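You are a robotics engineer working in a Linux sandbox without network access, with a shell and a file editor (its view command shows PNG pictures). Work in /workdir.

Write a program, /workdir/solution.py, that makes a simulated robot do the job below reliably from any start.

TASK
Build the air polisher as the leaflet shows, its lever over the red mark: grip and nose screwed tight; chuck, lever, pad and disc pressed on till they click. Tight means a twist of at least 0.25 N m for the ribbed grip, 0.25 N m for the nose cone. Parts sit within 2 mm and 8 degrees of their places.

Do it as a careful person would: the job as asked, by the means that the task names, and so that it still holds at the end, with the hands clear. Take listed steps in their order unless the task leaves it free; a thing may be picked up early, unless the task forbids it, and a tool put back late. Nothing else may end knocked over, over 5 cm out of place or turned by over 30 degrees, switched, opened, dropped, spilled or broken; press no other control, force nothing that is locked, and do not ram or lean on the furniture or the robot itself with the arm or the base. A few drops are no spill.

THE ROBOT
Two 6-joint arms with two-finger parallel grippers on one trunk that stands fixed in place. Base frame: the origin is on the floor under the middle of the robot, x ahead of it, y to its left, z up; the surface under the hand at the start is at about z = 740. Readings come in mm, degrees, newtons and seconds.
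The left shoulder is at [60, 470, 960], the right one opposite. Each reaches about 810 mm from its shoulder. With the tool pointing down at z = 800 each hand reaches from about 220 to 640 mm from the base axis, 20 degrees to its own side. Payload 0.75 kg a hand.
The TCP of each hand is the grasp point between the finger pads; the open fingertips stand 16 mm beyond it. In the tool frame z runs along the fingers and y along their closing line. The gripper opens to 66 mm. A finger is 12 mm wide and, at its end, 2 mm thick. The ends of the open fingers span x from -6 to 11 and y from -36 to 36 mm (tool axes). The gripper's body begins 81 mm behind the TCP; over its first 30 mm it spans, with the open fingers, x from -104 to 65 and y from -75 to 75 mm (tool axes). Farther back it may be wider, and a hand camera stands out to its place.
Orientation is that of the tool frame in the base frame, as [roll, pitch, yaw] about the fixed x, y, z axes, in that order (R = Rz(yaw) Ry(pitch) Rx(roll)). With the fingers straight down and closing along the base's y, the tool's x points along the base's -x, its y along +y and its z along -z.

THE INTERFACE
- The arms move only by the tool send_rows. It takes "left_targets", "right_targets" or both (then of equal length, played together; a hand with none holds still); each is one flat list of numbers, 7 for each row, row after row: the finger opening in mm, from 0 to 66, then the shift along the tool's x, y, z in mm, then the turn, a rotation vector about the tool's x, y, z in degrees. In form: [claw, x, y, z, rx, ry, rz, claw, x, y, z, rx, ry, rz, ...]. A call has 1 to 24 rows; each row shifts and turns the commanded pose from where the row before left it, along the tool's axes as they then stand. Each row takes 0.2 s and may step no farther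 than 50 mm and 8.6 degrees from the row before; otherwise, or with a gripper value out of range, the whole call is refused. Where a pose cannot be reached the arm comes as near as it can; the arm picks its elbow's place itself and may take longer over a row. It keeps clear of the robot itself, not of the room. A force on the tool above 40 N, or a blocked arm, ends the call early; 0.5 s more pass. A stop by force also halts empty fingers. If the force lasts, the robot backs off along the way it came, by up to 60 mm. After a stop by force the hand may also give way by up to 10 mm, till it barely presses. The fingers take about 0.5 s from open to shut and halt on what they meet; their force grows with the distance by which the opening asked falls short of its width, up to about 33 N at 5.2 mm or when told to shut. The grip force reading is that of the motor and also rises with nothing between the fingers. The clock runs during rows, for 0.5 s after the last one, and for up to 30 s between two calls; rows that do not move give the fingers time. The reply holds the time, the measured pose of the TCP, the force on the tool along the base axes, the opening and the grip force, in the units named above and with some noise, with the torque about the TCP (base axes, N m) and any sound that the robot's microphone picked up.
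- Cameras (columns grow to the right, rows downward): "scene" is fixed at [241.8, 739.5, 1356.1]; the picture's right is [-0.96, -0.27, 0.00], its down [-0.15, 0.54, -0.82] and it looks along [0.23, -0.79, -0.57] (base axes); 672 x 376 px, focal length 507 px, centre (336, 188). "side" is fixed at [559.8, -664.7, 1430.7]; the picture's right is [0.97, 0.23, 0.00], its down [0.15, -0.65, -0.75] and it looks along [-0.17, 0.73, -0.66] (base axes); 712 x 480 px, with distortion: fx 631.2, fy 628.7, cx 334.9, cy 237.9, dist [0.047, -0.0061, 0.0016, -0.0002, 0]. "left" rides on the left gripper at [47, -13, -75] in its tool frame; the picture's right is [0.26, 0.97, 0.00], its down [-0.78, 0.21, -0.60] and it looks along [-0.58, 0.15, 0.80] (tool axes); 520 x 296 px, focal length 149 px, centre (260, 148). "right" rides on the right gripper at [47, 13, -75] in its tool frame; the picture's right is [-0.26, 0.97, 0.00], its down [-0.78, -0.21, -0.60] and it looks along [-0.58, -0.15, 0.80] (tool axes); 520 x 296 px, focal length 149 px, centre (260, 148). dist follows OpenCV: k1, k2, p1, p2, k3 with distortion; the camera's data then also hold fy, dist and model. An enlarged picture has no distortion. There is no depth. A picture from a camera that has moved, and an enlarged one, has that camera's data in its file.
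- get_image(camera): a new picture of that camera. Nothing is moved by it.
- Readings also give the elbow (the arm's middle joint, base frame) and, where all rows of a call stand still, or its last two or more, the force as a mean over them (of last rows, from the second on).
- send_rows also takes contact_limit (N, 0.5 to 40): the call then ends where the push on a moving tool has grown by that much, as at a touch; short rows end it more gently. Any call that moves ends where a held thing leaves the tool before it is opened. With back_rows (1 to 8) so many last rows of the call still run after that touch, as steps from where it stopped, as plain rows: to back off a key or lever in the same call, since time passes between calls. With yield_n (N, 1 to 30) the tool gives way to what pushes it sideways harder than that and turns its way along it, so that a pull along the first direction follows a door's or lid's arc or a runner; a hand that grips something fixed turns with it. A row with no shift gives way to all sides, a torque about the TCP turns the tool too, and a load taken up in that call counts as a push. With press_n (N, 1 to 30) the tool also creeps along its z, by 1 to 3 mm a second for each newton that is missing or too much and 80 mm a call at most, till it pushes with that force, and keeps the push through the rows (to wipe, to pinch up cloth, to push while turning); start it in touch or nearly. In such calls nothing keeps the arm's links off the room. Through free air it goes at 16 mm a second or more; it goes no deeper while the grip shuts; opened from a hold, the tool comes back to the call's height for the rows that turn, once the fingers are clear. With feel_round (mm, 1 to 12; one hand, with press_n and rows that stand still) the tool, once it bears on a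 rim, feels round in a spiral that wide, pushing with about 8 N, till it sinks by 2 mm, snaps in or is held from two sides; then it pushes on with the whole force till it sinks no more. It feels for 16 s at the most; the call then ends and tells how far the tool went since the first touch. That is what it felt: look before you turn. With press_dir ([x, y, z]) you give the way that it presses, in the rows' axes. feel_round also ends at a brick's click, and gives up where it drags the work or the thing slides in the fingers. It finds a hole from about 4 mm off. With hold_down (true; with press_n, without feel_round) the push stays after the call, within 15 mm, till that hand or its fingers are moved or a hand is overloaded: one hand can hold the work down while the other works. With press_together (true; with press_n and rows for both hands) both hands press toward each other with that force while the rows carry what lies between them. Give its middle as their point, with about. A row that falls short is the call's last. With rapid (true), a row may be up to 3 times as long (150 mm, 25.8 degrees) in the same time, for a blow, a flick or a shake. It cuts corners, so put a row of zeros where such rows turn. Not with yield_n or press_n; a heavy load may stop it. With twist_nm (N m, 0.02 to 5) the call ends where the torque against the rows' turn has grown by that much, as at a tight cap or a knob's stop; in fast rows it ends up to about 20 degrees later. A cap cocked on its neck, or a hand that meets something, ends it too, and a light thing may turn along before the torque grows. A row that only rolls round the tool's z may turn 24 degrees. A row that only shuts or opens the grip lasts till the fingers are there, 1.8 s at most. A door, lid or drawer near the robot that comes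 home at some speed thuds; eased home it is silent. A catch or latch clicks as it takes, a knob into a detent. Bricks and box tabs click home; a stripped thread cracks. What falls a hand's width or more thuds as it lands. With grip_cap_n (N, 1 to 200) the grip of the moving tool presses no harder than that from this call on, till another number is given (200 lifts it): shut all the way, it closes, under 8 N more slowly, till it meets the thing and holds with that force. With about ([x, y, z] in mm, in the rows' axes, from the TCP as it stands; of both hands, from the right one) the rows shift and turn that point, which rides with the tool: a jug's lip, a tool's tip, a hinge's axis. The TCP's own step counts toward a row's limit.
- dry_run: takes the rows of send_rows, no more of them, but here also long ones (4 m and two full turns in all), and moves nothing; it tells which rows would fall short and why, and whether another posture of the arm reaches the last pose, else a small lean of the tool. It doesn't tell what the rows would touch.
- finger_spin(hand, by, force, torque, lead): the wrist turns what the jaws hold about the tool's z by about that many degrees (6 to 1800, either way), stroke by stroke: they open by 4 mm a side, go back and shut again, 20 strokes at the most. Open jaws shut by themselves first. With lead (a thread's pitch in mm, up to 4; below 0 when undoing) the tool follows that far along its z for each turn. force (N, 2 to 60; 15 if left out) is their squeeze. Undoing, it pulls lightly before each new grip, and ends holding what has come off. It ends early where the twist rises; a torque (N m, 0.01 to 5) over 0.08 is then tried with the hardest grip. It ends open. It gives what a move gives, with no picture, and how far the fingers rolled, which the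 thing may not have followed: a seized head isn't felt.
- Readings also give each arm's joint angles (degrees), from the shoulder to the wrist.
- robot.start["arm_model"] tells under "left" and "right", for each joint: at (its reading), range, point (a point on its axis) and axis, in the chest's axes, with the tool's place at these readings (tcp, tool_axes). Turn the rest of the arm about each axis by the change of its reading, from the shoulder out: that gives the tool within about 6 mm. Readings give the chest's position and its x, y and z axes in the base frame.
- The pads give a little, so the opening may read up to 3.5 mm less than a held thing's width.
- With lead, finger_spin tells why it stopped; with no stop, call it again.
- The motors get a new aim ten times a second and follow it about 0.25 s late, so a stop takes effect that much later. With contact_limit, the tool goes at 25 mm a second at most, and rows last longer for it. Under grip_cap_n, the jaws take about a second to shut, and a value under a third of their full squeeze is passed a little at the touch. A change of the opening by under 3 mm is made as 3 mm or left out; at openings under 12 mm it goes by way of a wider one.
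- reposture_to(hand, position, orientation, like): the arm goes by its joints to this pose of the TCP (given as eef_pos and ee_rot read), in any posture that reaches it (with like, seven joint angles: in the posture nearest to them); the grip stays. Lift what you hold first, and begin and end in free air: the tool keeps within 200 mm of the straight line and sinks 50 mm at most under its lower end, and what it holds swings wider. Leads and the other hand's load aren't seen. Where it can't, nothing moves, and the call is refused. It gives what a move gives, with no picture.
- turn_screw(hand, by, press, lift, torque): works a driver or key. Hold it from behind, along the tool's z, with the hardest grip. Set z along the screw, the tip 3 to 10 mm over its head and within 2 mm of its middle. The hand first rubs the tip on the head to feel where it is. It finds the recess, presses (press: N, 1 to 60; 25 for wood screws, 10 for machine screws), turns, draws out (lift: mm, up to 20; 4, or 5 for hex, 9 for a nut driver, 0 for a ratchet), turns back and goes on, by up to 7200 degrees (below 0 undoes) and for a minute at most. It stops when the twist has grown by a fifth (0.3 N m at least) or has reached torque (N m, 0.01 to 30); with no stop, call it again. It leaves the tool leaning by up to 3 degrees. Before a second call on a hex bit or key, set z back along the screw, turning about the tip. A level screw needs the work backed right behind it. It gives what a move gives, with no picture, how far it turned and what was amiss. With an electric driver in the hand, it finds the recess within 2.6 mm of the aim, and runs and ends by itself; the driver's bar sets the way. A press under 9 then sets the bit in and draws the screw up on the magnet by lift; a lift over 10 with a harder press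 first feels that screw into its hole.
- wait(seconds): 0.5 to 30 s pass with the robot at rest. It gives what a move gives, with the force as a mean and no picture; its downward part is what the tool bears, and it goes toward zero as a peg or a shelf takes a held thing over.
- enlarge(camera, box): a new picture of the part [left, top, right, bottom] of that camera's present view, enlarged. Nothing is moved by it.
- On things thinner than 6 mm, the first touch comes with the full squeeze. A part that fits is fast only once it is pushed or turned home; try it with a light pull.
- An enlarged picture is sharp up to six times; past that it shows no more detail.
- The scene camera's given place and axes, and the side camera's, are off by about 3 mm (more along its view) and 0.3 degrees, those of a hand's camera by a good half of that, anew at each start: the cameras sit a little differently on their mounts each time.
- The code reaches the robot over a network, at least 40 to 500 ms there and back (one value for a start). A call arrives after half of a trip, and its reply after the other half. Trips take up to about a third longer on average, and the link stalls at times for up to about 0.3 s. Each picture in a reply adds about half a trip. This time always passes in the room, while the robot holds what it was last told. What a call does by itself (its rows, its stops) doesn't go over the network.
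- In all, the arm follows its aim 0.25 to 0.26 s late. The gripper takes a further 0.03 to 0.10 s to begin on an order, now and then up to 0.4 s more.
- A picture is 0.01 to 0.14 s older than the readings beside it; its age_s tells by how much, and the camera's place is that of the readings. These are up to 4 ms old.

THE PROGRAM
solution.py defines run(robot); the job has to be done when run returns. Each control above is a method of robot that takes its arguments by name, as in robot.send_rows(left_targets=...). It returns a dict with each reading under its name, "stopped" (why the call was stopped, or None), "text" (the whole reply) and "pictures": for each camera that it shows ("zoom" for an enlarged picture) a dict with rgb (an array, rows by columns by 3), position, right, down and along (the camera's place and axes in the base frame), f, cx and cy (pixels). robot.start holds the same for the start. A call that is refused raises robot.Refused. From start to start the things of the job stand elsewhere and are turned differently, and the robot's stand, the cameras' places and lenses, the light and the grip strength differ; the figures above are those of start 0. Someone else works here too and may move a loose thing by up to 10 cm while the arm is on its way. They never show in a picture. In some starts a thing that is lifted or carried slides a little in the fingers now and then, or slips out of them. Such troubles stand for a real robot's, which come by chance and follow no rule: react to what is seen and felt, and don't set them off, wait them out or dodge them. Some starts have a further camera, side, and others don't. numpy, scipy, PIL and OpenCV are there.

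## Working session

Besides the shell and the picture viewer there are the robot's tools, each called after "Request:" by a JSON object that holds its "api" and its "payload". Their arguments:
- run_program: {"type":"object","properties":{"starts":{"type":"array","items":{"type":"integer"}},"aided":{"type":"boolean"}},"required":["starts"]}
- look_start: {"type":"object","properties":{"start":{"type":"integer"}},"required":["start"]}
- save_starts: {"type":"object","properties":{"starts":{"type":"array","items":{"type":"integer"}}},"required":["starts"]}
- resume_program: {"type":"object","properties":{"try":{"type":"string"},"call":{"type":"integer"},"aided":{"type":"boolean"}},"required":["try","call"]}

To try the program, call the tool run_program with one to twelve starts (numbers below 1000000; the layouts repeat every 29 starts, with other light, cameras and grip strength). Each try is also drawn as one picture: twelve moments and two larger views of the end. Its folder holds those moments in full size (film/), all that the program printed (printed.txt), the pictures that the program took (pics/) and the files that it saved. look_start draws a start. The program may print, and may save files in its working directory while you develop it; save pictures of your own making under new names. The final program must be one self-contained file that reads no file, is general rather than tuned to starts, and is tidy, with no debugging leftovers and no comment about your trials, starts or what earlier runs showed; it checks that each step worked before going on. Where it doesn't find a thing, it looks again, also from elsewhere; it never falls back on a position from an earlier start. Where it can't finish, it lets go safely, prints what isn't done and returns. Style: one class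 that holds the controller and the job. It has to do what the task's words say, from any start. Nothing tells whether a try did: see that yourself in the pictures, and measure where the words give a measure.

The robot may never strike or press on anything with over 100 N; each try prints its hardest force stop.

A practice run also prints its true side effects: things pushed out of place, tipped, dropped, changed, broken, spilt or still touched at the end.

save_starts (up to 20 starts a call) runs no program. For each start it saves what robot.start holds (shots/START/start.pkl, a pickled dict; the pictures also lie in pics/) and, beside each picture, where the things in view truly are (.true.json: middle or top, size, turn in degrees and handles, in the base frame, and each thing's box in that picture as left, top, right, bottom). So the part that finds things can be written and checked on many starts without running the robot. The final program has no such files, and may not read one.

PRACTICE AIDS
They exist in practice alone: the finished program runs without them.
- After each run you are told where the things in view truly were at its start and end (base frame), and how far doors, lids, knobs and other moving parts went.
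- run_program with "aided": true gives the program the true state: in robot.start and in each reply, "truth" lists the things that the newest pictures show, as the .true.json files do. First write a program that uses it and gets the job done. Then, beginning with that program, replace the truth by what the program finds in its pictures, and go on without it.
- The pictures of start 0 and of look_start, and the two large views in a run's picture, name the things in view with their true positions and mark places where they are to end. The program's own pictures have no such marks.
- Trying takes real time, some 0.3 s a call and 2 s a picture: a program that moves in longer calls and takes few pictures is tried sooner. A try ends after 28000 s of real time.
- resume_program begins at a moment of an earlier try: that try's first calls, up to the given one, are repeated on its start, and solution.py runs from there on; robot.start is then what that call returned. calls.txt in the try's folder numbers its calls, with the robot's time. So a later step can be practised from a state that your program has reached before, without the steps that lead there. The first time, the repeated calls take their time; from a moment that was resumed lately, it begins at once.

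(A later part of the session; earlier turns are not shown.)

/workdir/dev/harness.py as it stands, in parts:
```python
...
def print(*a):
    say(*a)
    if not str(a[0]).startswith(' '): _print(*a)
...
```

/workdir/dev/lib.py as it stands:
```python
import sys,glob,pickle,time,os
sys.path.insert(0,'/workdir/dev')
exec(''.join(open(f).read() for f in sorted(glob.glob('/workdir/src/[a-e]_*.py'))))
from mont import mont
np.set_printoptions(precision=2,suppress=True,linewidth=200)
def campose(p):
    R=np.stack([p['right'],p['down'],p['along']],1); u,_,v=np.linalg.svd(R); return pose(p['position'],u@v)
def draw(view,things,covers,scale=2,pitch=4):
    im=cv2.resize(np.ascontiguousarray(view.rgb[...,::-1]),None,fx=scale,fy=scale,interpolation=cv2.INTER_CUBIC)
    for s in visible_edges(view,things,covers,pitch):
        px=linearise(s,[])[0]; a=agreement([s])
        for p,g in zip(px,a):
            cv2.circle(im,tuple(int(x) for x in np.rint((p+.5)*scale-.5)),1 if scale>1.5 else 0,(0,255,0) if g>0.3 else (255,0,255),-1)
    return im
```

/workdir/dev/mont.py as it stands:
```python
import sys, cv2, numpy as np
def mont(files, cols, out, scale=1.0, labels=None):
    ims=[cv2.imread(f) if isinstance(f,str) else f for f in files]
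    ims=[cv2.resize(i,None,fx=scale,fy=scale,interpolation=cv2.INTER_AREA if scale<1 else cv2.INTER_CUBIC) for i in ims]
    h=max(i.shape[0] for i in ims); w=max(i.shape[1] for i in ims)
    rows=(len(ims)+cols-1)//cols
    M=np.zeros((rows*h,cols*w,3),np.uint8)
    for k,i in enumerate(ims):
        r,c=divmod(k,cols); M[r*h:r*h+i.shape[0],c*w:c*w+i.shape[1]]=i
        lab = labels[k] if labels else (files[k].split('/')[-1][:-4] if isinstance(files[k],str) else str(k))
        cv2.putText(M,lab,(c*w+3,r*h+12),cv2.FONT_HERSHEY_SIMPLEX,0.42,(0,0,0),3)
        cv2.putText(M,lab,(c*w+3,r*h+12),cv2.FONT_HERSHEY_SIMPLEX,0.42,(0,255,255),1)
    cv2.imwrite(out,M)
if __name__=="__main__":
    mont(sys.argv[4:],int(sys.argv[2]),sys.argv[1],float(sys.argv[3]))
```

```bash
cd /workdir; cat src/g_robot.py
```

```text
# ---------------------------------------------------------------- controller and job

OPEN = 66.0
SIDES = {"left": 1, "right": -1}
PLAY = spread(0.5, 0.25)
FRICTION = np.array([[-0.12, 0.12], [-1.5, 0.8], [-0.4, 0.35], [-0.15, 0.15], [-0.2, 0.2], [-0.15, 0.15]]) * DEG
JITTER = np.array([0.06, 0.1, 0.12, 0.2, 0.17, 0.2]) * DEG


class Trouble(Exception):
    """A step did not work."""


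class Polisher:
    """Keeps track of arms and parts, steers the arms, and builds the polisher."""

    def __init__(self, robot):
        self.robot, self.reply = robot, robot.start
        self.cov, self.tracked, self.things, self.built = np.zeros((0, 0)), [], {}, []
        self.arms = {hand: self.make_arm(hand) for hand in SIDES}

    # ------------------------------------------------------------ what is known, and how well

    def make_arm(self, hand):
        start = self.robot.start
        chain, read = chain_of(start, hand), read_pose(start, hand)
        mount = inverse(read) @ picture_pose(start["pictures"][hand])
        base = frame("base", np.eye(4))
        tool = frame("tool", read, base)
        arm = SimpleNamespace(
            hand=hand, side=SIDES[hand], chain=chain, base=base, tool=tool, camera=frame("camera", mount, tool), mount=mount,
            lens={key: start["pictures"][hand][key] for key in ("f", "cx", "cy")}, size=start["pictures"][hand]["rgb"].shape[1::-1],
            fingers=[frame("finger", np.eye(4), tool, finger_body(side)) for side in (-1, 1)],
            palm=frame("palm", np.eye(4), tool, SHAPES["palm"]), shoulder=chain.points[1],
            angles=chain.angles, offsets=np.zeros(6), play=np.eye(4), slot=None, width=OPEN, claw=OPEN, aim=read, held=None,
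            lags=FRICTION.copy(), lag_cov=np.tile(np.array([[0.3, 0.25], [0.25, 0.3]]) * DEG ** 2, (6, 1, 1)))
        self.doubt(arm, np.eye(6) * (2 * DEG) ** 2)
        self.doubt(base, spread(2.0, 0.1, pose(arm.shoulder)))
        self.doubt(tool, PLAY)
        self.doubt(arm.camera, spread(1.8, 0.2))
        self.tracked += [base, arm.camera]
        self.note(arm, read, start[hand + "_grip_width"])
        return arm

    def doubt(self, thing, cov):
        """Replaces what is known about how far a thing may be off."""
        if thing.slot is None:
            thing.slot = slice(len(self.cov), len(self.cov) + 6)
            self.cov = np.pad(self.cov, (0, 6))
        self.cov[thing.slot] = self.cov[:, thing.slot] = 0
        self.cov[thing.slot, thing.slot] = cov

    def loosen(self, thing, cov):
        self.cov[thing.slot, thing.slot] += cov

    def add(self, name, kind, local, parent, cov):
        thing = self.things[name] = frame(name, local, parent, SHAPES[kind])
        thing.kind = kind
        self.tracked.append(thing)
        self.doubt(thing, cov)
        return thing

    def hand_over(self, thing, parent, cov, place=None):
        """Makes a thing part of another from now on."""
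        place = world(thing) if place is None else place
        thing.parent, thing.local = parent, place if parent is None else inverse(world(parent)) @ place
        self.doubt(thing, cov)

    def note(self, arm, read, width=None):
        """Takes in a reading. The play between reading and truth is forgotten as the joints move."""
        angles = backward(arm.chain, read, arm.angles)[0]
        keep, slot = np.exp(-np.abs(angles - arm.angles).sum() / (40 * DEG)), arm.tool.slot
        self.cov[slot] *= keep
        self.cov[:, slot] *= keep
        self.cov[slot, slot] += (1 - keep ** 2) * PLAY
        arm.angles, arm.play = angles, step_of(keep * twist_between(np.eye(4), arm.play))
        arm.tool.local = forward(arm.chain, angles + arm.offsets)[0] @ arm.play
        if width is not None:
            arm.width = width
            for finger, side in zip(arm.fingers, (-1, 1)):
                finger.local = pose((0, side * width / 2, 0))

    def linkage(self, free):
        """How the free frames' twists follow from all unknowns."""
        link = np.zeros((len(free), 6, len(self.cov)))
        for rows, thing in zip(link, free):
            rows[:, thing.slot] = np.eye(6)
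            for arm in self.arms.values():
                if thing is arm.tool:
                    rows[:, arm.slot] = forward(arm.chain, arm.angles + arm.offsets)[1]
        return link.reshape(-1, len(self.cov))

    def absorb(self, free, priors, link, posterior):
        """Passes the outcome of a fit on to all unknowns."""
        prior = link @ self.cov @ link.T
        gain = np.linalg.solve(prior, link @ self.cov).T
        change = gain @ np.concatenate([twist_between(first, thing.local) for first, thing in zip(priors, free)])
        self.cov -= gain @ (prior - posterior) @ gain.T
        self.cov = (self.cov + self.cov.T) / 2
        for thing in self.tracked:
            if not among(thing, free):
                nudge([thing], change[thing.slot])
        for arm in self.arms.values():
            arm.offsets = arm.offsets + change[arm.slot]
            rigid = forward(arm.chain, arm.angles + arm.offsets)[0]
            if not among(arm.tool, free):
                arm.tool.local = rigid @ arm.play @ step_of(change[arm.tool.slot])
            arm.play = inverse(rigid) @ arm.tool.local

    # ------------------------------------------------------------ looking

    def look(self, arm, point, span):
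        """A view from a hand's camera, enlarged till it is about span mm high around a point."""
        local = carry(inverse(world(arm.camera)), point)
        depth, size = max(local[2], 20), np.array(arm.size, float)
        half = size / 2 / np.clip(size[1] * depth ** 2 / (arm.lens["f"] * span * np.hypot(depth, local[1])), 1.05, 6)
        middle = np.clip(local[:2] / depth * arm.lens["f"] + (arm.lens["cx"], arm.lens["cy"]), half, size - half)
        box = np.clip(np.concatenate([middle - half, middle + half]), 0, np.tile(size, 2))
        picture = self.robot.enlarge(camera=arm.hand, box=box.round(2).tolist())["pictures"]["zoom"]
        self.note(arm, picture_pose(picture) @ inverse(arm.mount))
        return view_of(picture, arm.camera)

    def covers(self, view):
        hands = [each for arm in self.arms.values() for each in arm.fingers + [arm.palm] * (view.camera is not arm.camera)]
        return hands + list(self.things.values())

    def fit(self, view, things, need=0.25, covers=None, seek=True):
        """Fits things to a view. Gives how well they agree with it; under need nothing is changed."""
        covers = self.covers(view) if covers is None else covers
        samples = visible_edges(view, things, covers)
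        if count_of(samples) < 12:
            return 0.0
        free = []
        for each in lineage(view.camera) + [each for sample in samples for each in lineage(sample.thing)]:
            if each.slot is not None and not among(each, free):
                free.append(each)
        link, priors = self.linkage(free), [thing.local for thing in free]
        prior = link @ self.cov @ link.T
        if seek:
            search(samples, free, prior)
        else:
            refine(samples, free, priors, prior, (4, 3, 2, 1.5))
        samples = visible_edges(view, [sample.thing for sample in samples], covers)
        posterior = refine(samples, free, priors, prior, (1.5, 1, 1))
        score = agreement(samples).mean() if count_of(samples) >= 12 else 0.0
        self.fitted(view, samples, score, need)
        if score >= need:
            self.absorb(free, priors, link, posterior)
        else:
            for thing, first in zip(free, priors):
                thing.local = first
        return score

    def fitted(self, view, samples, score, need):
        pass

    def standing_on(self, base):
        return [thing for thing in self.things.values() if among(base, lineage(thing))]

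    def locate(self, view, root, centre, radius, yaws, cov, need=0.25):
        """Looks for a thing, with all that stands on it, anywhere within a radius."""
        things, kept, scores = self.standing_on(root), root.local, []
        guesses = scan(view, root, things, np.array(centre, float), radius, yaws)
        for guess in guesses:
            self.hand_over(root, root.parent, cov, guess)
            scores.append(self.fit(view, things, need=2, seek=False))
        self.hand_over(root, root.parent, cov, guesses[np.argmax(scores)])
        if self.fit(view, things, need, seek=False) >= need:
            return True
        root.local = kept
        return False

    def calibrate(self, arm):
        """Finds how the camera sits on its mount, from the fingers in its picture."""
        edges = [frame("finger", np.eye(4), finger, finger_edges(side)) for finger, side in zip(arm.fingers, (-1, 1))]
        self.fit(self.look(arm, carry(world(arm.tool), (-12, 0, -5)), 90), edges, covers=[])

    def survey(self):
        """Finds the two boards and the fixture between them."""
        level, around = spread((40, 40, 0.3), (0.03, 0.03, 20)), np.arange(0, 360, 5) * DEG
        for arm in self.arms.values():
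            self.glide(arm, pose((300, arm.side * 210, 980), leaning(-arm.side * 10 * DEG, 25 * DEG)))
            self.calibrate(arm)
            centre = np.array([450, arm.side * 190, TABLE + BOARD_TOP])
            board = self.add(arm.hand + " board", "board", pose(centre), None, level)
            for name, (kind, x, y, z, yaw) in BOARDS[arm.hand].items():
                self.add(name, kind, pose((x, y, z), yaw=yaw * DEG), board, spread((0.6, 0.6, 0.15), (0.2, 0.2, 1)))
            if not self.locate(self.look(arm, centre - (30, 0, 0), 400), board, centre, 150, around, level):
                raise Trouble(f"the {board.name} is not to be seen")
        centre = np.mean([self.things[hand + " board"].local[:3, 3] for hand in SIDES], axis=0) + (30, 0, -BOARD_TOP)
        fixture = self.add("fixture", "fixture", pose(centre), None, level)
        for arm in self.arms.values():
            self.watch(arm, centre + UP * 90, 150)
        for arm in self.arms.values():
            view = self.look(arm, centre, 260)
            if self.locate(view, fixture, centre, 120, around, level):
                break
        else:
            raise Trouble("the fixture is not to be seen")
        ends = [colour_at(view, carry(world(fixture), (x, 0, 8))) @ (1, -1, 0) for x in (-37, 37)]
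        if ends[1] > ends[0]:
            self.hand_over(fixture, None, level, world(fixture) @ pose(yaw=np.pi))
            self.fit(view, [fixture], seek=False)
        for arm in self.arms.values():
            self.fit(self.look(arm, fixture.local[:3, 3], 200), [*self.things.values()])

    # ------------------------------------------------------------ moving

    def take_reply(self, reply):
        self.reply = reply
        for arm in self.arms.values():
            self.note(arm, read_pose(reply, arm.hand), reply[arm.hand + "_grip_width"])
        return reply

    def send(self, arm, aims, **options):
        """Plays commanded poses, one a row; the rows are rounded as the robot rounds them."""
        rows = []
        for aim in aims:
            twist = twist_between(arm.aim, aim)
            pieces = int(max(np.linalg.norm(twist[:3]) / 48, np.linalg.norm(twist[3:]) / (8.4 * DEG))) + 1
            for left in range(pieces, 0, -1):
                twist = twist_between(arm.aim, between(arm.aim, aim, 1 / left))
                shift, angle = twist[:3].round(1), (twist[3:] / DEG).round(2)
                arm.aim = arm.aim @ pose(shift, turn(angle * DEG))
                rows.append([float(arm.claw), *shift.tolist(), *angle.tolist()])
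        for first in range(0, len(rows), 24):
            self.take_reply(self.robot.send_rows(**{arm.hand + "_targets": sum(rows[first:first + 24], [])}, **options))
            if self.reply["stopped"] or "press_n" in options:
                self.lose_aim(arm)
                break
        return self.reply

    def lose_aim(self, arm):
        """The robot has moved the commanded pose by itself: it now lies near the measured one."""
        arm.aim = forward(arm.chain, arm.angles + arm.lags.mean(axis=1))[0]
        arm.lag_cov += (0.6 * DEG) ** 2

    def angles_for(self, arm, target, near=None):
        """The joint readings at which the tool truly has a pose."""
        near = arm.angles if near is None else near
        angles, miss = backward(arm.chain, inverse(arm.base.local) @ target @ inverse(arm.play), near + arm.offsets)
        return angles - arm.offsets, miss

    def aim_at(self, arm, angles, ways):
        """The command that brings each joint to its angle, from the way it moves (0: it stays)."""
        low, high = arm.lags.T
        return forward(arm.chain, angles + (low + high) / 2 + ways * (high - low) / 2)[0]

    def learn_lags(self, arm, before, commanded, ways):
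        """Friction holds a joint within a band around its command; one that has moved is at the band's edge."""
        lag, moved = commanded - arm.angles, arm.angles - before
        arm.lag_cov += ((0.03 * DEG) ** 2 + (0.2 * DEG) ** 2 * min(1, np.abs(moved).max()) * (1 + np.eye(2)))
        for joint, (band, cov) in enumerate(zip(arm.lags, arm.lag_cov)):
            edge = int(ways[joint] > 0)
            if not band[0] <= lag[joint] <= band[1]:
                edge = int(lag[joint] > band[1])
            elif moved[joint] * ways[joint] < 0.6 * JITTER[joint]:
                continue
            gain = cov[edge] / (cov[edge, edge] + JITTER[joint] ** 2)
            band += gain * (lag[joint] - band[edge])
            cov -= np.outer(gain, cov[edge])
            usual = np.diff(FRICTION[joint])[0]
            band[:] = band[edge] + np.clip(band[1] - band[0], 0.5 * usual, 2 * usual) * (np.arange(2) - edge)

    def follow(self, arm, path, free=True, **options):
        """Moves through joint angles, one set a row, each joint's command leading by its friction."""
        before, ways, aims = arm.angles, np.zeros(6), []
        for previous, angles in zip([before, *path], path):
            ways = np.where(np.abs(angles - previous) > 0.02 * DEG, np.sign(angles - previous), ways)
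            aims.append(self.aim_at(arm, angles, ways))
        self.send(arm, aims, **options)
        if free and not self.reply["stopped"]:
            self.learn_lags(arm, before, backward(arm.chain, arm.aim, path[-1])[0], ways)

    def trace(self, arm, poses, **options):
        path = [arm.angles]
        for place in poses:
            angles, miss = self.angles_for(arm, place, path[-1])
            if miss > 3:
                raise Trouble(f"a place is out of the {arm.hand} arm's reach")
            path.append(angles)
        self.follow(arm, path[1:], **options)

    def glide(self, arm, target, pace=25.0, **options):
        """Moves the tool straight to a true pose, easing in and out; pace is in mm a row."""
        start = world(arm.tool)
        twist = twist_between(start, target)
        count = int(1.5 * max(np.linalg.norm(twist[:3]) / pace, np.linalg.norm(twist[3:]) / (6 * DEG))) + 2
        shares = np.arange(1, count + 1) / count
        self.trace(arm, [between(start, target, share * share * (3 - 2 * share)) for share in shares], **options)

    def settle(self, arm, target, point, tolerance, tries=8):
        """Corrects till a point that rides with the tool is within a tolerance, sideways, of its place at the target."""
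        for attempt in range(tries + 1):
            place = world(arm.tool)
            gap = carry(target, point) - carry(place, point)
            tilt = np.linalg.norm(twist_between(place, target)[3:])
            good = np.hypot(*gap[:2]) < tolerance and abs(gap[2]) < 0.7 + tolerance and tilt < (0.4 + tolerance) * DEG
            if good or attempt == tries:
                return good
            self.correct(arm, target, point, tolerance)

    def correct(self, arm, target, point, tolerance):
        """One small move, by the fewest joints that will do: every joint that moves adds its jitter."""
        place = world(arm.tool)
        axes, lever = place[:3, :3], place[:3, :3] @ point
        jacobian = forward(arm.chain, arm.angles + arm.offsets)[1]
        spin = axes @ jacobian[3:]
        weights = np.array([1, 1, tolerance / (0.7 + tolerance), *[tolerance / (0.4 + tolerance) / DEG] * 3])
        slope = np.vstack([axes @ jacobian[:3] + np.cross(spin.T, lever).T, spin]) * weights[:, None]
        gap = np.concatenate([carry(target, point) - carry(place, point), axes @ twist_between(place, target)[3:]]) * weights
        noise, choices = 0.3 * (slope ** 2).sum(axis=0) * JITTER ** 2, []
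        for code in range(1, 64):
            moving = np.array([code >> joint & 1 for joint in range(6)], bool)
            change = np.zeros(6)
            change[moving] = np.linalg.solve(slope[:, moving].T @ slope[:, moving] + 300 * np.eye(moving.sum()), slope[:, moving].T @ gap)
            choices.append((((gap - slope @ change) ** 2).sum() + noise[moving].sum(), code, change))
        change = min(choices)[2]
        before, ways = arm.angles, np.sign(change)
        pushing = self.aim_at(arm, before + change, ways)
        self.send(arm, [self.aim_at(arm, before + change / 2, ways), pushing, pushing, self.aim_at(arm, before + change, 0)])
        self.learn_lags(arm, before, backward(arm.chain, pushing, before)[0], ways)

    def grip(self, arm, claw, **options):
        arm.claw = claw
        self.send(arm, [arm.aim], **options)

    def rest(self, arm):
        """Sets the command so that no joint pushes or creeps."""
        self.send(arm, [self.aim_at(arm, arm.angles, 0)])

    def travel(self, arm, target):
        """Moves to a pose over everything that stands on the table."""
        start = world(arm.tool)
        below = 25.0 if arm.held is None else max(25.0, start[2, 3] - carry(world(arm.held), arm.held.form.points)[:, 2].min())
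        height = TABLE + 40
        for thing in self.things.values():
            place = world(thing)
            if thing is not arm.held and distance_to(place[:2, 3], start[:2, 3], target[:2, 3]) < 130:
                height = max(height, carry(place, thing.form.points)[:, 2].max())
        height += below + 12
        if start[2, 3] < height - 3:
            self.glide(arm, shifted(start, UP * (height - start[2, 3])))
        self.glide(arm, shifted(target, UP * max(0, height - target[2, 3])), pace=30)
        if target[2, 3] < height:
            self.glide(arm, target)

    # ------------------------------------------------------------ taking a part

    def other(self, arm):
        return self.arms["left" if arm.hand == "right" else "right"]

    def bearing(self, arm, point):
        return np.arctan2(*(point - arm.shoulder)[1::-1])

    def strain(self, arm, place):
        """How awkward a pose is for an arm; infinite where it is out of reach."""
        wrist = carry(place, (0, 0, -200)) - arm.shoulder
        if np.linalg.norm(wrist) > 598:
            return np.inf
        guess = np.array([-np.arctan2(wrist[1], wrist[0]), 25 * DEG, 95 * DEG, 0, 40 * DEG, 0])
        angles, miss = self.angles_for(arm, place, guess)
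        if miss > 0.5 or (np.abs(angles - arm.chain.limits.T) < 4 * DEG).any() or angles[4] < 8 * DEG:
            return np.inf
        return (np.exp((np.linalg.norm(wrist) - 585) / 10) + (0.25 / np.sin(angles[4])) ** 2
                + (angles[3] / (60 * DEG)) ** 2 + (angles[5] / (90 * DEG)) ** 2)

    def seat_of(self, plan):
        return world(self.things[plan.base]) @ plan.seat

    def choose_grasp(self, plan):
        """The arm, the tool's pose in the part's frame, and the part's yaw at its seat, that suit both ends best."""
        place, seat, choices = world(self.things[plan.name]), self.seat_of(plan), []
        arm = self.arms["left" if place[1, 3] > seat[1, 3] else "right"]
        for lean in np.array([25, 30, 35, 40]) * DEG:
            for azimuth in self.bearing(arm, place[:3, 3]) + np.arange(-60, 61, 10) * DEG:
                axes = place[:3, :3].T @ leaning(azimuth, lean)
                grasp = pose(plan.held_at - axes @ plan.spot, axes)
                yaw = self.bearing(arm, seat[:3, 3]) - azimuth + yaw_of(place) if plan.free_yaw else yaw_of(seat)
                cost = self.strain(arm, place @ grasp) + 2 * self.strain(arm, pose(seat[:3, 3], yaw=yaw) @ grasp)
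                choices.append((cost + ((lean - 30 * DEG) / (15 * DEG)) ** 2, len(choices), grasp, yaw))
        cost, _, grasp, yaw = min(choices)
        if cost == np.inf:
            raise Trouble(f"the {plan.name} is out of reach")
        return arm, grasp, yaw

    def see_part(self, arm, part, span):
        """Looks at a part that stands on a board, with what is around it."""
        view = self.look(arm, carry(world(part), part.form.points.mean(axis=0)), span)
        if part.parent is not None:
            self.fit(view, [thing for thing in self.standing_on(part.parent) if thing is not part])
        return self.fit(view, [part])

    def fetch(self, plan):
        part = self.things[plan.name]
        arm, grasp, yaw = self.choose_grasp(plan)
        top = part.form.points[:, 2].max() - plan.held_at[2]
        arm.claw = OPEN
        self.travel(arm, shifted(world(part) @ grasp, UP * (top + 40)))
        self.loosen(part.parent, spread((1, 1, 0), (0, 0, 0.5)))
        self.see_part(arm, part, 150)
        arm.claw = min(OPEN, plan.width + 22)
        self.glide(arm, shifted(world(part) @ grasp, UP * 10))
        self.see_part(arm, part, 40 + np.ptp(part.form.points, axis=0).max() * 0.8)
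        self.settle(arm, shifted(world(part) @ grasp, UP * 4), plan.spot, 1.0)
        self.settle(arm, world(part) @ grasp, plan.spot, 0.5)
        self.grip(arm, 0.0)
        if not plan.width - 5 < arm.width < plan.width + 2:
            raise Trouble(f"the {plan.name} is not in the jaws")
        local = inverse(world(arm.tool)) @ world(part)
        local[1, 3] -= carry(local, plan.held_at)[1]
        part.parent, part.local, arm.held = arm.tool, local, part
        self.doubt(part, spread((1, 0.3, 1), (1, 2.5, 1), inverse(local) @ pose(plan.spot)))
        self.glide(arm, shifted(world(arm.tool), UP * 25), pace=5, free=False)
        return arm, yaw

    # ------------------------------------------------------------ putting a part in

    def watch(self, arm, point, back=135):
        """Sets a free hand where its camera sees a point of the assembly from the side."""
        azimuth = self.bearing(arm, point)
        arm.claw = OPEN
        target = pose(point - back * heading(azimuth) + UP * 75, leaning(azimuth, 28 * DEG))
        target[2, 3] = max(target[2, 3], TABLE + 135)
        if np.linalg.norm(twist_between(world(arm.tool), target)[:3]) > 12:
            self.travel(arm, target)

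    def observe(self, arm, point, span=60):
        """Looks with both hands at the assembly and at the part that one of them holds."""
        stack, scores = self.standing_on(self.things["fixture"]), []
        for eye in (self.other(arm), arm):
            view = self.look(eye, point, span)
            self.fit(view, stack)
            if arm.held is not None:
                scores.append(self.fit(view, [arm.held]))
        return scores

    def over(self, arm, mate, yaw, height):
        """The tool's pose at which the held part stands upright, its mating point a height over the other's."""
        own, name, point = mate
        upright = pose(yaw=yaw)
        place = shifted(upright, carry(world(self.things[name]), point) + UP * height - carry(upright, own))
        return place @ inverse(arm.held.local)

    def height_over(self, arm, mate):
        own, name, point = mate
        return carry(world(arm.held), own) - carry(world(self.things[name]), point)

    def insert(self, arm, plan, yaw):
        part = arm.held
        for index, mate in enumerate(plan.mates):
            target = lambda height: self.over(arm, mate, yaw if plan.free_yaw else yaw_of(self.seat_of(plan)), height)
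            point = lambda: carry(world(self.things[mate[1]]), mate[2])
            if index == 0:
                self.watch(self.other(arm), point())
                self.travel(arm, target(25))
                self.observe(arm, point() + UP * 12, 130)
            self.glide(arm, target(7), pace=6, free=index == 0)
            self.observe(arm, point() + UP * 5, 70)
            self.settle(arm, target(2.5), carry(part.local, mate[0]), 0.4)
            self.observe(arm, point() + UP * 3, 55)
            self.settle(arm, target(1.5), carry(part.local, mate[0]), 0.3)
            print("  aligned", self.height_over(arm, mate))
            self.glide(arm, target(-5), pace=1.5, free=False)
            print("  entered", self.height_over(arm, mate), self.reply[arm.hand + "_wrist_force"])
            self.observe(arm, point(), 55)
            print("  seen", self.height_over(arm, mate))
        seat = self.seat_of(plan)
        self.glide(arm, pose(seat[:3, 3] + UP * (plan.let_go - 2), yaw=yaw if plan.free_yaw else yaw_of(seat)) @ inverse(part.local), pace=3, free=False)
        print("  down", (inverse(seat) @ world(part))[:3, 3], self.reply[arm.hand + "_wrist_force"])
        self.rest(arm)
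        self.grip(arm, min(OPEN, plan.width + 14))
        arm.held = None
        self.hand_over(part, self.things[plan.base], spread((0.5, 0.5, 1.5), (0.7, 0.7, 1.5)), pose(seat[:3, 3], yaw=yaw_of(world(part))))
        self.glide(arm, shifted(world(arm.tool), UP * 30 - 20 * heading(self.bearing(arm, seat[:3, 3]))), pace=8)
        self.grip(arm, OPEN)
        self.observe(arm, carry(world(part), part.form.points.mean(axis=0)), 80)
        print("  placed", (inverse(self.seat_of(plan)) @ world(part))[:3, 3], turn_of(part.local) / DEG)

    def mount(self, name):
        plan = STEPS[name]
        arm, yaw = self.fetch(plan)
        self.insert(arm, plan, yaw)
        self.built.append(name)

    def stages(self):
        return [("survey", self.survey)] + [(name, lambda name=name: self.mount(name)) for name in STEPS]
```

```bash
cd /workdir; cat dev/harness.py; cat ov.sh; ls dev runs shots/0 start0 start0/pics
```

```text
# ---- development harness
import pickle, os, time, traceback, sys
np.set_printoptions(precision=2, suppress=True, linewidth=200)
class Counted:
    def __init__(s, robot, n): s.r, s.n, s.start, s.Refused = robot, n, robot.start, robot.Refused
    def __getattr__(s, k):
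        f = getattr(s.r, k)
        def call(**a):
            r = f(**a); s.n += 1
            if 'pictures' in r and 'zoom' in r['pictures']: s.pic = r['pictures']['zoom']
            extra = [l for l in r['text'].split('\n') if not l.startswith(('time', 'left_', 'right_', 'chest', 'truth', 'left joints', 'right joints'))]
            if k not in ('enlarge', 'get_image') and extra: say('   #%d' % s.n, ' | '.join(extra)[:300])
            return r
        return call
LOG = open('log.txt', 'w')
_print = print
def say(*a):
    _print(*a, file=LOG, flush=True)
def print(*a):
    say(*a)
    if not str(a[0]).startswith(' '): _print(*a)
class Dev(Polisher):
    def fitted(self, view, samples, score, need):
        if need > 1: return
        n = self.robot.n
        names = [s.thing.name for s in samples]
        say('      fit #%d %s %s n=%d %.2f%s' % (n, [a.hand for a in self.arms.values() if a.camera is view.camera], ','.join(names) if len(names) < 4 else names[0] + '+%d' % (len(names) - 1), count_of(samples), score, '' if score >= need else ' REJECTED'))
        if not hasattr(view, 'dev'):
            view.dev = cv2.resize(np.ascontiguousarray(view.rgb[..., ::-1]), None, fx=2, fy=2, interpolation=cv2.INTER_CUBIC); view.n = n
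        for s in samples:
            for p, g in zip(linearise(s, [])[0], agreement([s])):
                cv2.circle(view.dev, tuple(int(x) for x in np.rint(p * 2 + .5)), 1, ((0, 255, 0) if g > .3 else (255, 0, 255)) if score >= need else (0, 0, 255), -1)
        os.makedirs('ov', exist_ok=True); cv2.imwrite('ov/%04d.jpg' % view.n, view.dev, [1, 88])
        pickle.dump(dict(rgb=view.rgb, f=view.f, centre=view.centre, camera=world(view.camera), things={k: (t.kind, world(t)) for k, t in self.things.items()},
                         fingers=[world(f) for a in self.arms.values() for f in a.fingers]), open('ov/%04d.pkl' % view.n, 'wb'))
    def settle(self, arm, target, point, tolerance, *a, **k):
        n = self.robot.n; r = super().settle(arm, target, point, tolerance, *a, **k)
        say('    settle', r, self.robot.n - n, 'calls', carry(world(arm.tool), point) - carry(target, point), twist_between(world(arm.tool), target)[3:] / DEG); return r
    def learn_lags(self, arm, before, commanded, ways):
        want = commanded - arm.lags.mean(1) - ways * np.diff(arm.lags)[:, 0] / 2
        super().learn_lags(arm, before, commanded, ways)
        if LAGS: say('        #%d' % self.robot.n, arm.hand[0], 'want', (want - before) / DEG, 'miss', (arm.angles - want) / DEG, 'lo', arm.lags[:, 0] / DEG, 'hi', arm.lags[:, 1] / DEG)
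    def grip(self, arm, claw, **k):
        r = super().grip(arm, claw, **k); say('    grip #%d' % self.robot.n, claw, arm.width, self.reply[arm.hand + '_gripper_force']); return r
def run(robot):
    t0 = time.time()
    if RESUME:
        n, state = pickle.load(open(RESUME, 'rb')); job = Dev.__new__(Dev); job.__dict__.update(state); job.robot = Counted(robot, n)
        for t in job.things.values(): t.form = SHAPES[t.kind]
    else:
        job = Dev(Counted(robot, 0)); job.done = []
    try:
        for name, stage in job.stages():
            if name in job.done: continue
            say('== %s at call %d, time %.0f, real %.0f' % (name, job.robot.n, job.reply['time'], time.time() - t0))
            stage(); job.done.append(name)
            pickle.dump((job.robot.n, {k: v for k, v in job.__dict__.items() if k != 'robot'}), open('snap_%s.pkl' % name.replace(' ', '_'), 'wb'))
            say('   offsets', *[a.offsets / DEG for a in job.arms.values()], 'base', *[twist_between(np.eye(4), a.base.local)[:3] for a in job.arms.values()])
            if name == 'survey':
                for k in ('left board', 'right board', 'fixture', 'tail', 'rotor'): say('  ', k, world(job.things[k])[:3, 3], round(yaw_of(world(job.things[k])) / DEG, 1))
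            if name == UNTIL: break
        if AFTER: AFTER(job)
    except Exception:
        print('FAILED in', name, traceback.format_exc()[-600:])
    print('done', job.done[-1:], 'calls', job.robot.n, 'real', round(time.time() - t0))
AFTER = None; LAGS = True
#!/bin/bash
# ov.sh RUN scale cols n1 n2 ...
d=$(ls -d /workdir/runs/$1*/ | head -1); s=$2; c=$3; shift 3
python /workdir/dev/mont.py /workdir/dev/m1.png $c $s $(for n in "$@"; do printf "$d/ov/%04d.jpg " $n; done)
dev:
armdata.pkl
armfit.py
base0.py
bundle.py
c1.py
cams.pkl
cams2.pkl
e1.py
e2.py
e3.py
e4.py
fing.py
fing2.py
fingX.pkl
fr.py
fr2.py
fr3.py
fr4.py
fx.py
harness.py
lay.py
leaf.png
leaf.py
lib.py
m1.png
m2.png
meas.py
mont.py
prof.py
tr.py
v1.py
x1.py

runs:
001_start0
003_start0
004_start0
005_start0
006_start0
007_start0
007_start1
008_start0
008_start1
009_start0
010_start0
011_start0
012_start0
013_start0

shots/0:
pics
start.pkl

start0:
pics

start0/pics:
000_left.json
000_left.png
000_right.json
000_right.png
000_scene.json
000_scene.png
000_side.json
000_side.png
```

View /workdir/dev/leaf.png

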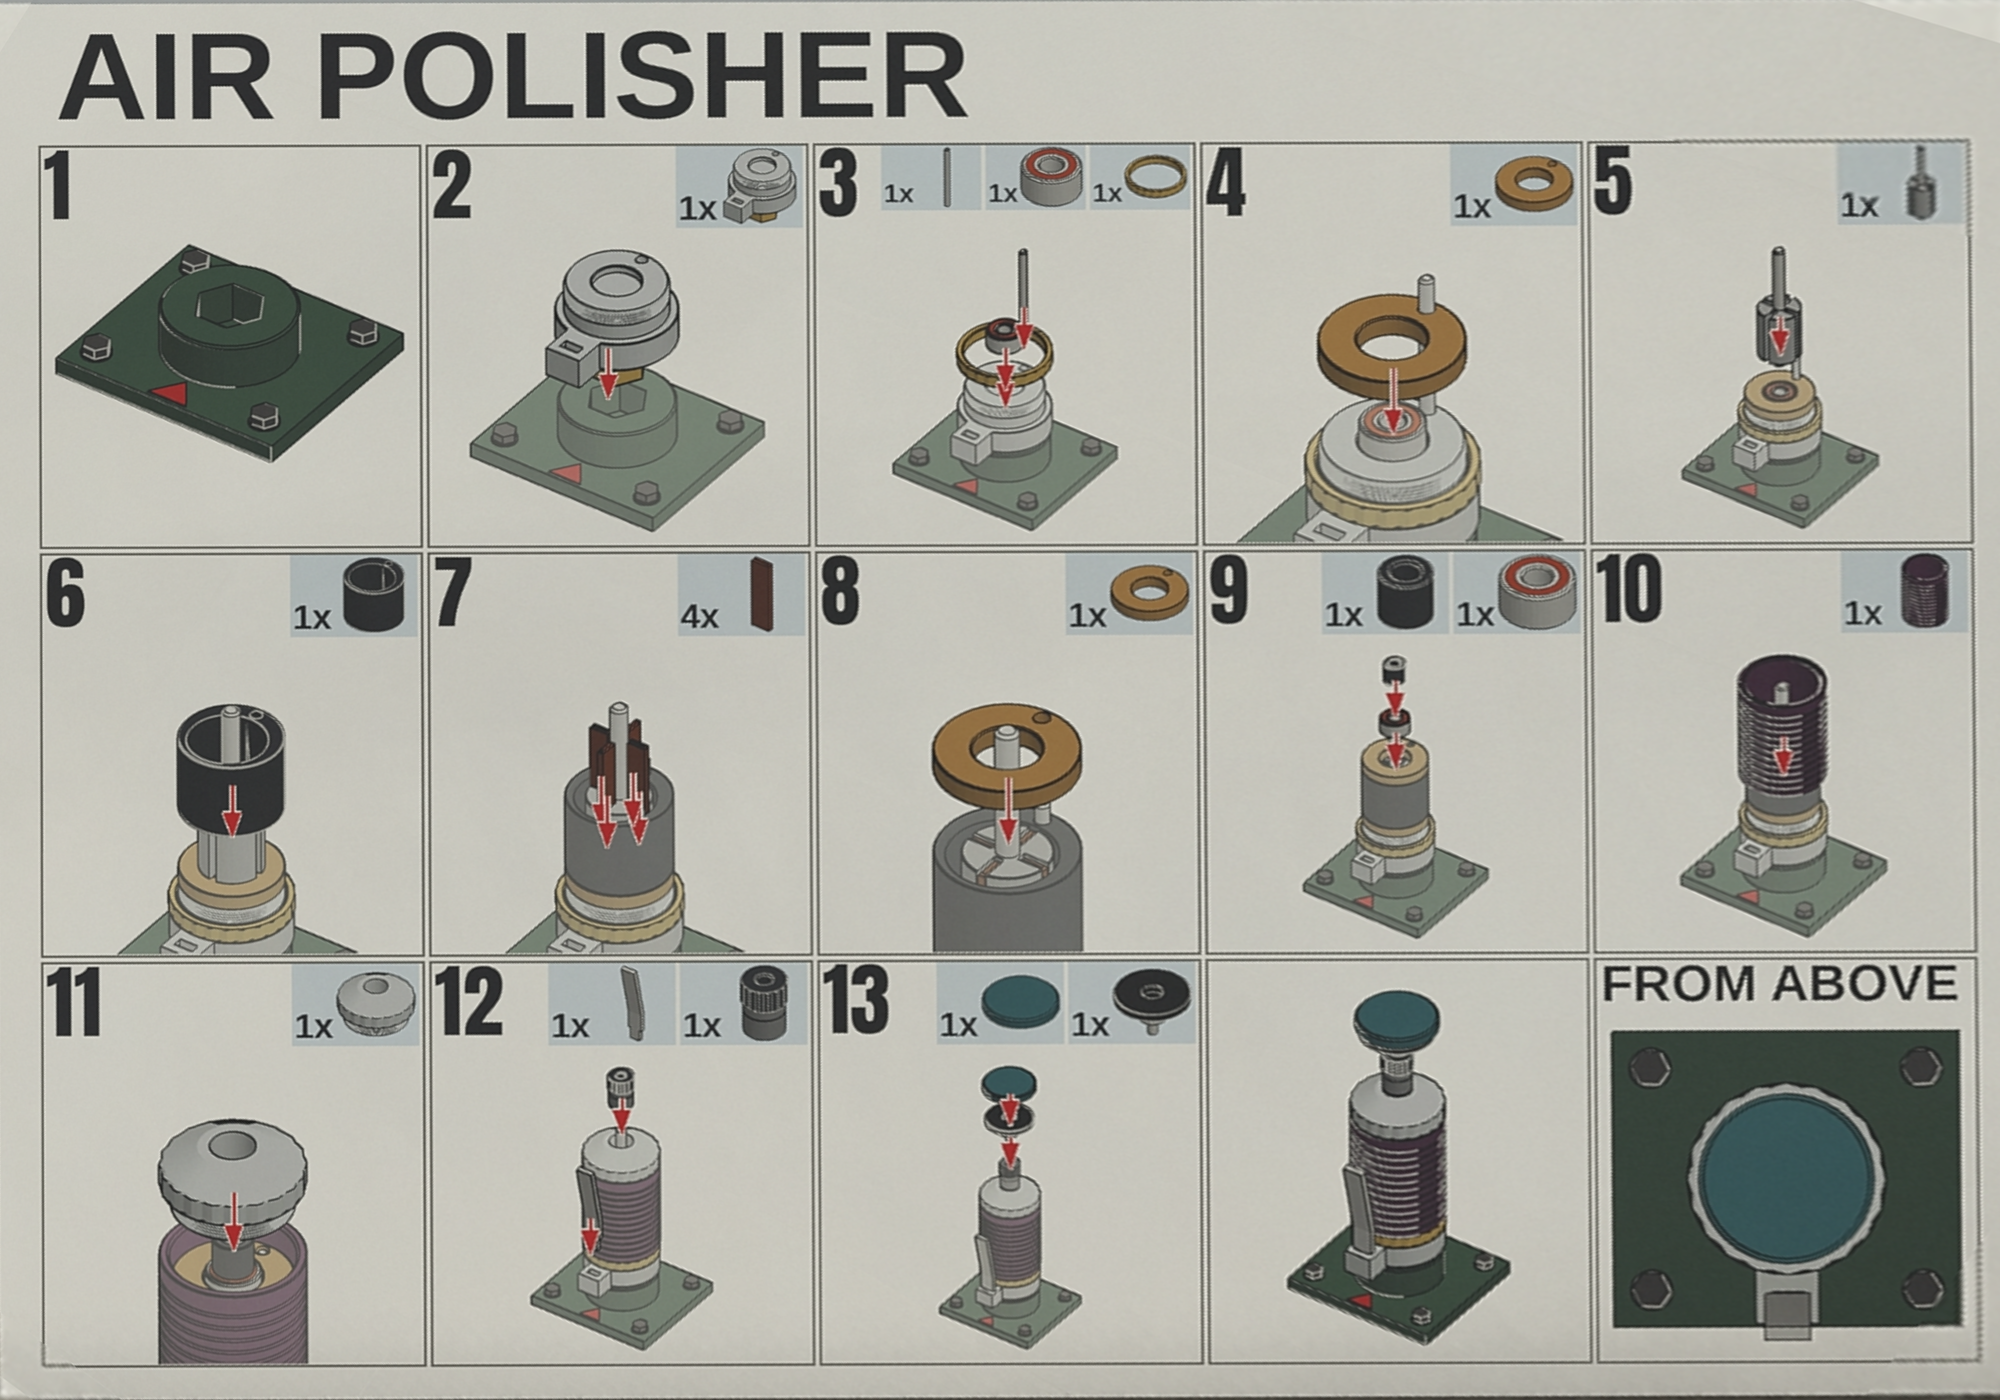

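View /workdir/start0/pics/000_side.png

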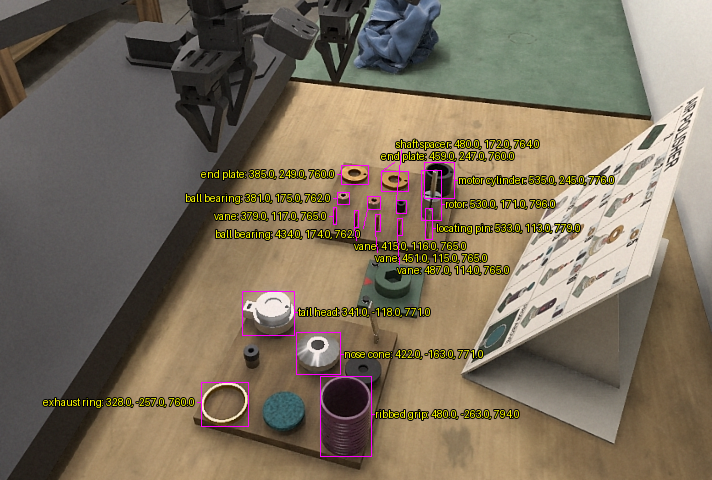

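```bash
cd /workdir; ls runs/012_start0 runs/013_start0; tail -60 runs/012_start0/log.txt | cut -c1-250; cat dev/c1.py
```

```text
runs/012_start0:
calls.txt
film
film.png
log.txt
ov
pics
printed.txt
snap_lower_bearing.pkl
snap_lower_plate.pkl
snap_pin.pkl
snap_ring.pkl
snap_rotor.pkl
solution.py

runs/013_start0:
calls.txt
film
film.png
log.pkl
log.txt
ov
pics
printed.txt
snap_survey.pkl
solution.py
        #289 l want [-0.07 -0.07  0.   -0.   -0.    0.36] miss [ 0.06 -0.    0.1  -0.13 -0.1   0.07] lo [-0.08 -2.62 -0.1  -0.16 -0.41 -0.14] hi [ 0.11  0.01  0.63  0.24 -0.09  0.12]
    settle True 5 calls [-0.24 -0.16 -0.57] [ 0.3   0.06 -0.22]
      fit #290 ['right'] pin+5 n=565 0.42
      fit #290 ['right'] rotor n=229 0.10 REJECTED
      fit #291 ['left'] lower bearing+4 n=583 0.52
      fit #291 ['left'] rotor n=247 0.18 REJECTED
        #292 l want [-0.07  0.09  0.   -0.   -0.    0.  ] miss [ 0.01  0.07  0.26 -0.08 -0.11  0.06] lo [-0.09 -2.62 -0.1  -0.16 -0.41 -0.14] hi [ 0.11 -0.02  0.63  0.24 -0.09  0.12]
        #293 l want [ 0.   -0.28  0.   -0.   -0.    0.15] miss [-0.02  0.14 -0.02 -0.06  0.06 -0.22] lo [-0.09 -2.68 -0.1  -0.16 -0.41 -0.11] hi [ 0.11 -0.04  0.63  0.24 -0.09  0.17]
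        #294 l want [ 0.   -0.16  0.   -0.   -0.    0.64] miss [ 0.05 -0.01 -0.1  -0.16  0.02  0.2 ] lo [-0.09 -2.67 -0.1  -0.16 -0.41 -0.14] hi [ 0.11 -0.04  0.63  0.24 -0.09  0.13]
        #295 l want [ 0.    0.12  0.   -0.   -0.    0.  ] miss [-0.04  0.12  0.    0.19  0.04 -0.15] lo [-0.09 -2.69 -0.1  -0.16 -0.41 -0.13] hi [ 0.11 -0.1   0.63  0.24 -0.09  0.13]
        #296 l want [-0.   -0.16  0.   -0.   -0.   -0.13] miss [-0.01  0.06  0.06 -0.25 -0.24  0.2 ] lo [-0.09 -2.71 -0.1  -0.15 -0.4  -0.23] hi [ 0.11 -0.11  0.63  0.26 -0.04  0.12]
        #297 l want [ 0.   -0.    0.    0.32 -0.   -0.53] miss [ 0.03  0.06 -0.15  0.03 -0.06  0.15] lo [-0.09 -2.71 -0.1  -0.15 -0.4  -0.28] hi [ 0.11 -0.11  0.63  0.25 -0.04  0.11]
        #298 l want [ 0.   -0.    0.   -0.    0.28 -0.55] miss [-0.03  0.    0.    0.12 -0.01 -0.01] lo [-0.09 -2.71 -0.1  -0.15 -0.39 -0.28] hi [ 0.11 -0.11  0.63  0.25 -0.04  0.11]
        #299 l want [ 0.   -0.    0.   -0.   -0.   -0.21] miss [-0.03 -0.02 -0.    0.08  0.01  0.04] lo [-0.09 -2.71 -0.1  -0.15 -0.39 -0.28] hi [ 0.11 -0.11  0.63  0.25 -0.04  0.1 ]
    settle True 8 calls [-0.09 -0.12 -0.26] [ 0.25 -0.11 -0.37]
  aligned [-0.09 -0.12  1.24]
  entered [ 0.29 -0.45 -4.18] [0.0, -0.3, 1.2]
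      fit #301 ['right'] lower bearing+4 n=584 0.41
      fit #301 ['right'] rotor n=277 0.10 REJECTED
      fit #302 ['left'] lower bearing+4 n=558 0.51
      fit #302 ['left'] rotor n=376 0.13 REJECTED
  seen [ 0.25 -0.82 -4.41]
  down [ 0.62  0.97 -0.14] [1.5, -1.1, 2.9]
    grip #305 22 22.1 0.0
        #306 l want [ 0.04 -6.42  5.88  0.02  0.53 -0.01] miss [-0.04 -0.2   0.17 -0.16 -0.26  0.09] lo [-0.09 -2.58 -0.17 -0.15 -0.34 -0.28] hi [ 0.11 -0.03  0.51  0.25  0.08  0.1 ]
    grip #307 66.0 66.0 0.1
      fit #308 ['right'] pin+4 n=591 0.18 REJECTED
      fit #309 ['left'] pin+5 n=697 0.23 REJECTED
  placed [0. 0. 0.] [ 0.12  0.1  -0.13]
   offsets [ 0.53  0.06  0.01 -0.03 -1.28  2.79] [ 0.35  0.24 -0.17 -3.11  2.06 -0.45] base [-0.51 -1.66  0.42] [ 1.22 -0.11 -0.84]
== cylinder at call 309, time 384, real 368
        #310 l want [ 0.   -1.16 -2.68  0.29  3.82 -0.45] miss [-0.06  0.14 -0.34 -0.1   0.44  0.14] lo [-0.09 -2.66  0.07 -0.13 -0.35 -0.34] hi [ 0.11 -0.07  0.58  0.29  0.07  0.08]
        #311 l want [-24.74 -16.19  25.78  12.    -4.87 -25.39] miss [-0.04 -0.76  0.65  0.81 -0.64 -0.71] lo [-0.05 -2.04 -0.04 -0.4  -0.17 -0.27] hi [0.13 0.25 0.53 0.2  0.5  0.26]
        #312 l want [  0.03   8.96   6.07   1.84 -14.06  -2.65] miss [-0.08 -0.    0.15  0.54  0.14 -0.27] lo [-0.05 -2.04 -0.07 -0.5  -0.27 -0.1 ] hi [ 0.13  0.25  0.41 -0.14  0.47  0.31]
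      fit #313 ['left'] left board,spacer,vane 4 n=162 0.38
      fit #313 ['left'] cylinder n=148 0.01 REJECTED
        #314 l want [-0.01  4.47  1.11  1.42 -5.83 -1.93] miss [ 0.1   0.06 -0.21  0.16  0.45  0.24] lo [-0.06 -2.06 -0.02 -0.52 -0.49 -0.21] hi [ 0.12  0.21  0.54 -0.22  0.31  0.27]
      fit #315 ['left'] left board n=60 0.24 REJECTED
      fit #315 ['left'] cylinder n=289 0.02 REJECTED
        #316 l want [-0.16  0.71  0.    0.   -0.59 -0.35] miss [ 0.04 -0.04  0.21 -0.29 -0.03  0.21] lo [-0.08 -2.05 -0.02 -0.51 -0.48 -0.28] hi [ 0.11  0.23  0.54 -0.17  0.31  0.24]
        #317 l want [ 0.   -0.    0.    0.23 -0.37 -0.16] miss [ 0.08 -0.02  0.03  0.16 -0.11 -0.11] lo [-0.08 -2.05 -0.02 -0.52 -0.45 -0.25] hi [ 0.11  0.23  0.54 -0.21  0.33  0.25]
    settle True 2 calls [-0.13 -0.91  0.03] [-0.05 -0.12 -0.  ]
        #318 l want [-0.    0.48  0.   -0.38 -0.39  0.23] miss [-0.02  0.    0.04  0.3   0.04 -0.32] lo [-0.08 -2.05 -0.02 -0.7  -0.46 -0.17] hi [ 0.11  0.23  0.54 -0.23  0.32  0.43]
    settle True 1 calls [-0.44 -0.18 -0.19] [ 0.02 -0.31 -0.1 ]
    grip #319 0.0 10.6 32.8
FAILED in cylinder k (most recent call last):
  File "solution.py", line 1206, in run
    stage(); job.done.append(name)
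    ~~~~~^^
  File "solution.py", line 1148, in <lambda>
    return [("survey", self.survey)] + [(name, lambda name=name: self.mount(name)) for name in STEPS]
                                                                 ~~~~~~~~~~^^^^^^
  File "solution.py", line 1143, in mount
    arm, yaw = self.fetch(plan)
               ~~~~~~~~~~^^^^^^
  File "solution.py", line 1070, in fetch
    raise Trouble(f"the {plan.name} is not in the jaws")
<run_path>.Trouble: the cylinder is not in the jaws

done ['rotor'] calls 319 real 383
from lib import *
ch,log=pickle.load(open(glob.glob('../runs/%s*/log.pkl'%sys.argv[1])[0],'rb')); q=np.array(log[0][2]['left_joint angles'])[JOINTS]*DEG
np.set_printoptions(precision=1)
for tag,aim,r,tip in log:
    T=read_pose(r,'left'); q=backward(ch,T,q)[0]; c=backward(ch,aim,q)[0]; J=forward(ch,q)[1]
    F=np.array(r.get('left_mean force',r['left_wrist_force'])); w=np.r_[T[:3,:3].T@F,T[:3,:3].T@r['left_moment']*1000]
    f=lambda v,p=2:' '.join('%5.*f'%(p,x) for x in v)
    print('%-7s'%tag,f(tip,1),'| F',f(F,1),'| lag',f((c-q)/DEG),'| tau',f(J.T@w/1000,1))
```

```bash
cd /workdir; sed -n '/== rotor/,/#286/p' runs/012_start0/log.txt | grep -v want | cut -c1-250; sed -n 274,282p runs/012_start0/calls.txt | cut -c1-200; ls runs/012_start0/ov | grep jpg | tail -22 | tr '\n' ' '; python - <<'E'
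import json,glob
for s in range(20):
    f=glob.glob('shots/%d/pics/*scene.true.json'%s)[0]
    t=json.load(open(f))
    if s==0: print(str(t)[:600])
E
cat dev/lay.py | head -40
```

```text
== rotor at call 261, time 324, real 305
      fit #265 ['left'] left board,cylinder,vane 4 n=161 0.33
      fit #265 ['left'] rotor n=155 0.51
      fit #267 ['left'] left board+3 n=318 0.42
      fit #267 ['left'] rotor n=256 0.56
    settle True 1 calls [-0.87 -0.09 -0.79] [ 0.04 -0.25  0.05]
    settle True 5 calls [ 0.33  0.31 -0.32] [ 0.49 -0.31 -0.06]
    grip #274 0.0 7.1 32.9
   #277 stopped in row 5 (left hand): the held thing left the tool; the commanded pose is now the measured one
      fit #280 ['right'] pin+5 n=575 0.41
      fit #280 ['right'] rotor n=250 0.07 REJECTED
      fit #281 ['left'] lower bearing+4 n=325 0.45
      fit #281 ['left'] rotor n=211 0.12 REJECTED
      fit #283 ['right'] pin+5 n=580 0.42
      fit #283 ['right'] rotor n=212 0.10 REJECTED
      fit #284 ['left'] lower bearing+4 n=599 0.46
      fit #284 ['left'] rotor n=253 0.16 REJECTED
274 341.8 s send_rows
275 344.2 s send_rows
276 345.8 s send_rows
277 347.8 s send_rows
278 350.4 s send_rows
279 351.5 s send_rows
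280 351.6 s enlarge
281 352.1 s enlarge
282 354.2 s send_rows
0232.jpg 0233.jpg 0242.jpg 0243.jpg 0253.jpg 0254.jpg 0260.jpg 0261.jpg 0265.jpg 0267.jpg 0280.jpg 0281.jpg 0283.jpg 0284.jpg 0290.jpg 0291.jpg 0301.jpg 0302.jpg 0308.jpg 0309.jpg 0313.jpg 0315.jpg {'time_s': 0.0, 'things': [{'name': 'tail head', 'centre': [341.0, -118.0, 771.0], 'size': [56.0, 71.0, 53.0], 'yaw': -94.0, 'tilt': 0, 'foot_top_z': [745.0, 798.0], 'box': [383, 169, 419, 196]}, {'name': 'exhaust ring', 'centre': [328.0, -257.0, 760.0], 'size': [57.0, 57.0, 8.0], 'yaw': -94.0, 'tilt': 0, 'foot_top_z': [756.0, 764.0], 'box': [403, 150, 429, 166]}, {'name': 'locating pin', 'centre': [533.0, 113.0, 779.0], 'size': [5.0, 5.0, 70.0], 'yaw': -92.0, 'tilt': 0, 'foot_top_z': [744.0, 814.0], 'box': [267, 222, 273, 249]}, {'name': 'ball bearing', 'centre': [381.0, 175.0, 762.0], 'size'
import json,glob,numpy as np,pickle
from scipy.optimize import least_squares
D=[]
for s in range(20):
    D.append({i:t for i,t in enumerate(pickle.load(open(f'shots/{s}/start.pkl','rb')).get('truth',None) or json.load(open(f'shots/{s}/pics/000_side.true.json'))['things'])})
D=[d for d in D if len(d)==16]; print(len(D))
for ids,ref in (([2,3,4,5,6,7,8,9,10,11,12,13],8),([0,1,14,15],15)):
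    def res(x):
        L=x[:2*len(ids)].reshape(-1,2); P=x[2*len(ids):].reshape(-1,3); r=[]
        for d,p in zip(D,P):
            c,s=np.cos(np.radians(p[2])),np.sin(np.radians(p[2]))
            r+=list((L@np.array([[c,s],[-s,c]])+p[:2]-np.array([d[i]['centre'][:2] for i in ids])).ravel())+[p[2]-d[ref]['yaw']-90]
        return np.array(r+list(L[ids.index(ref)]*100))
    x=least_squares(res,np.concatenate([np.zeros(2*len(ids))]+[[*d[ref]['centre'][:2],d[ref]['yaw']+90] for d in D])).x
    for i,l in zip(ids,x[:2*len(ids)].reshape(-1,2)): print(D[0][i]['name'],l.round(2))
    print(np.std(res(x)))
j=json.load(open('runs/001_start0/pics/010_zoom.json'))
def at(u,v,z):
    d=np.array(j['along'])+np.array(j['right'])*(u-j['cx'])/j['f']+np.array(j['down'])*(v-j['cy'])/j['f']; o=np.array(j['position']); return (o+d*(z-o[2])/d[2])[:2]
n=at(414,164,786); a=np.radians(-4.2); R=np.array([[np.cos(a),np.sin(a)],[-np.sin(a),np.cos(a)]])
for nm,u,v,z in [('c',99,349,756),('c',520,461,756),('c',616,135,756),('chuck',244,179,782),('disc',327,328,767),('pad',529,225,772),('lever',563,157,756),('ring',178,310,764),('tail',300,61,788),('grip',483,299,832)]:
    print(nm,(R@(at(u,v,z)-n)).round(1))
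```

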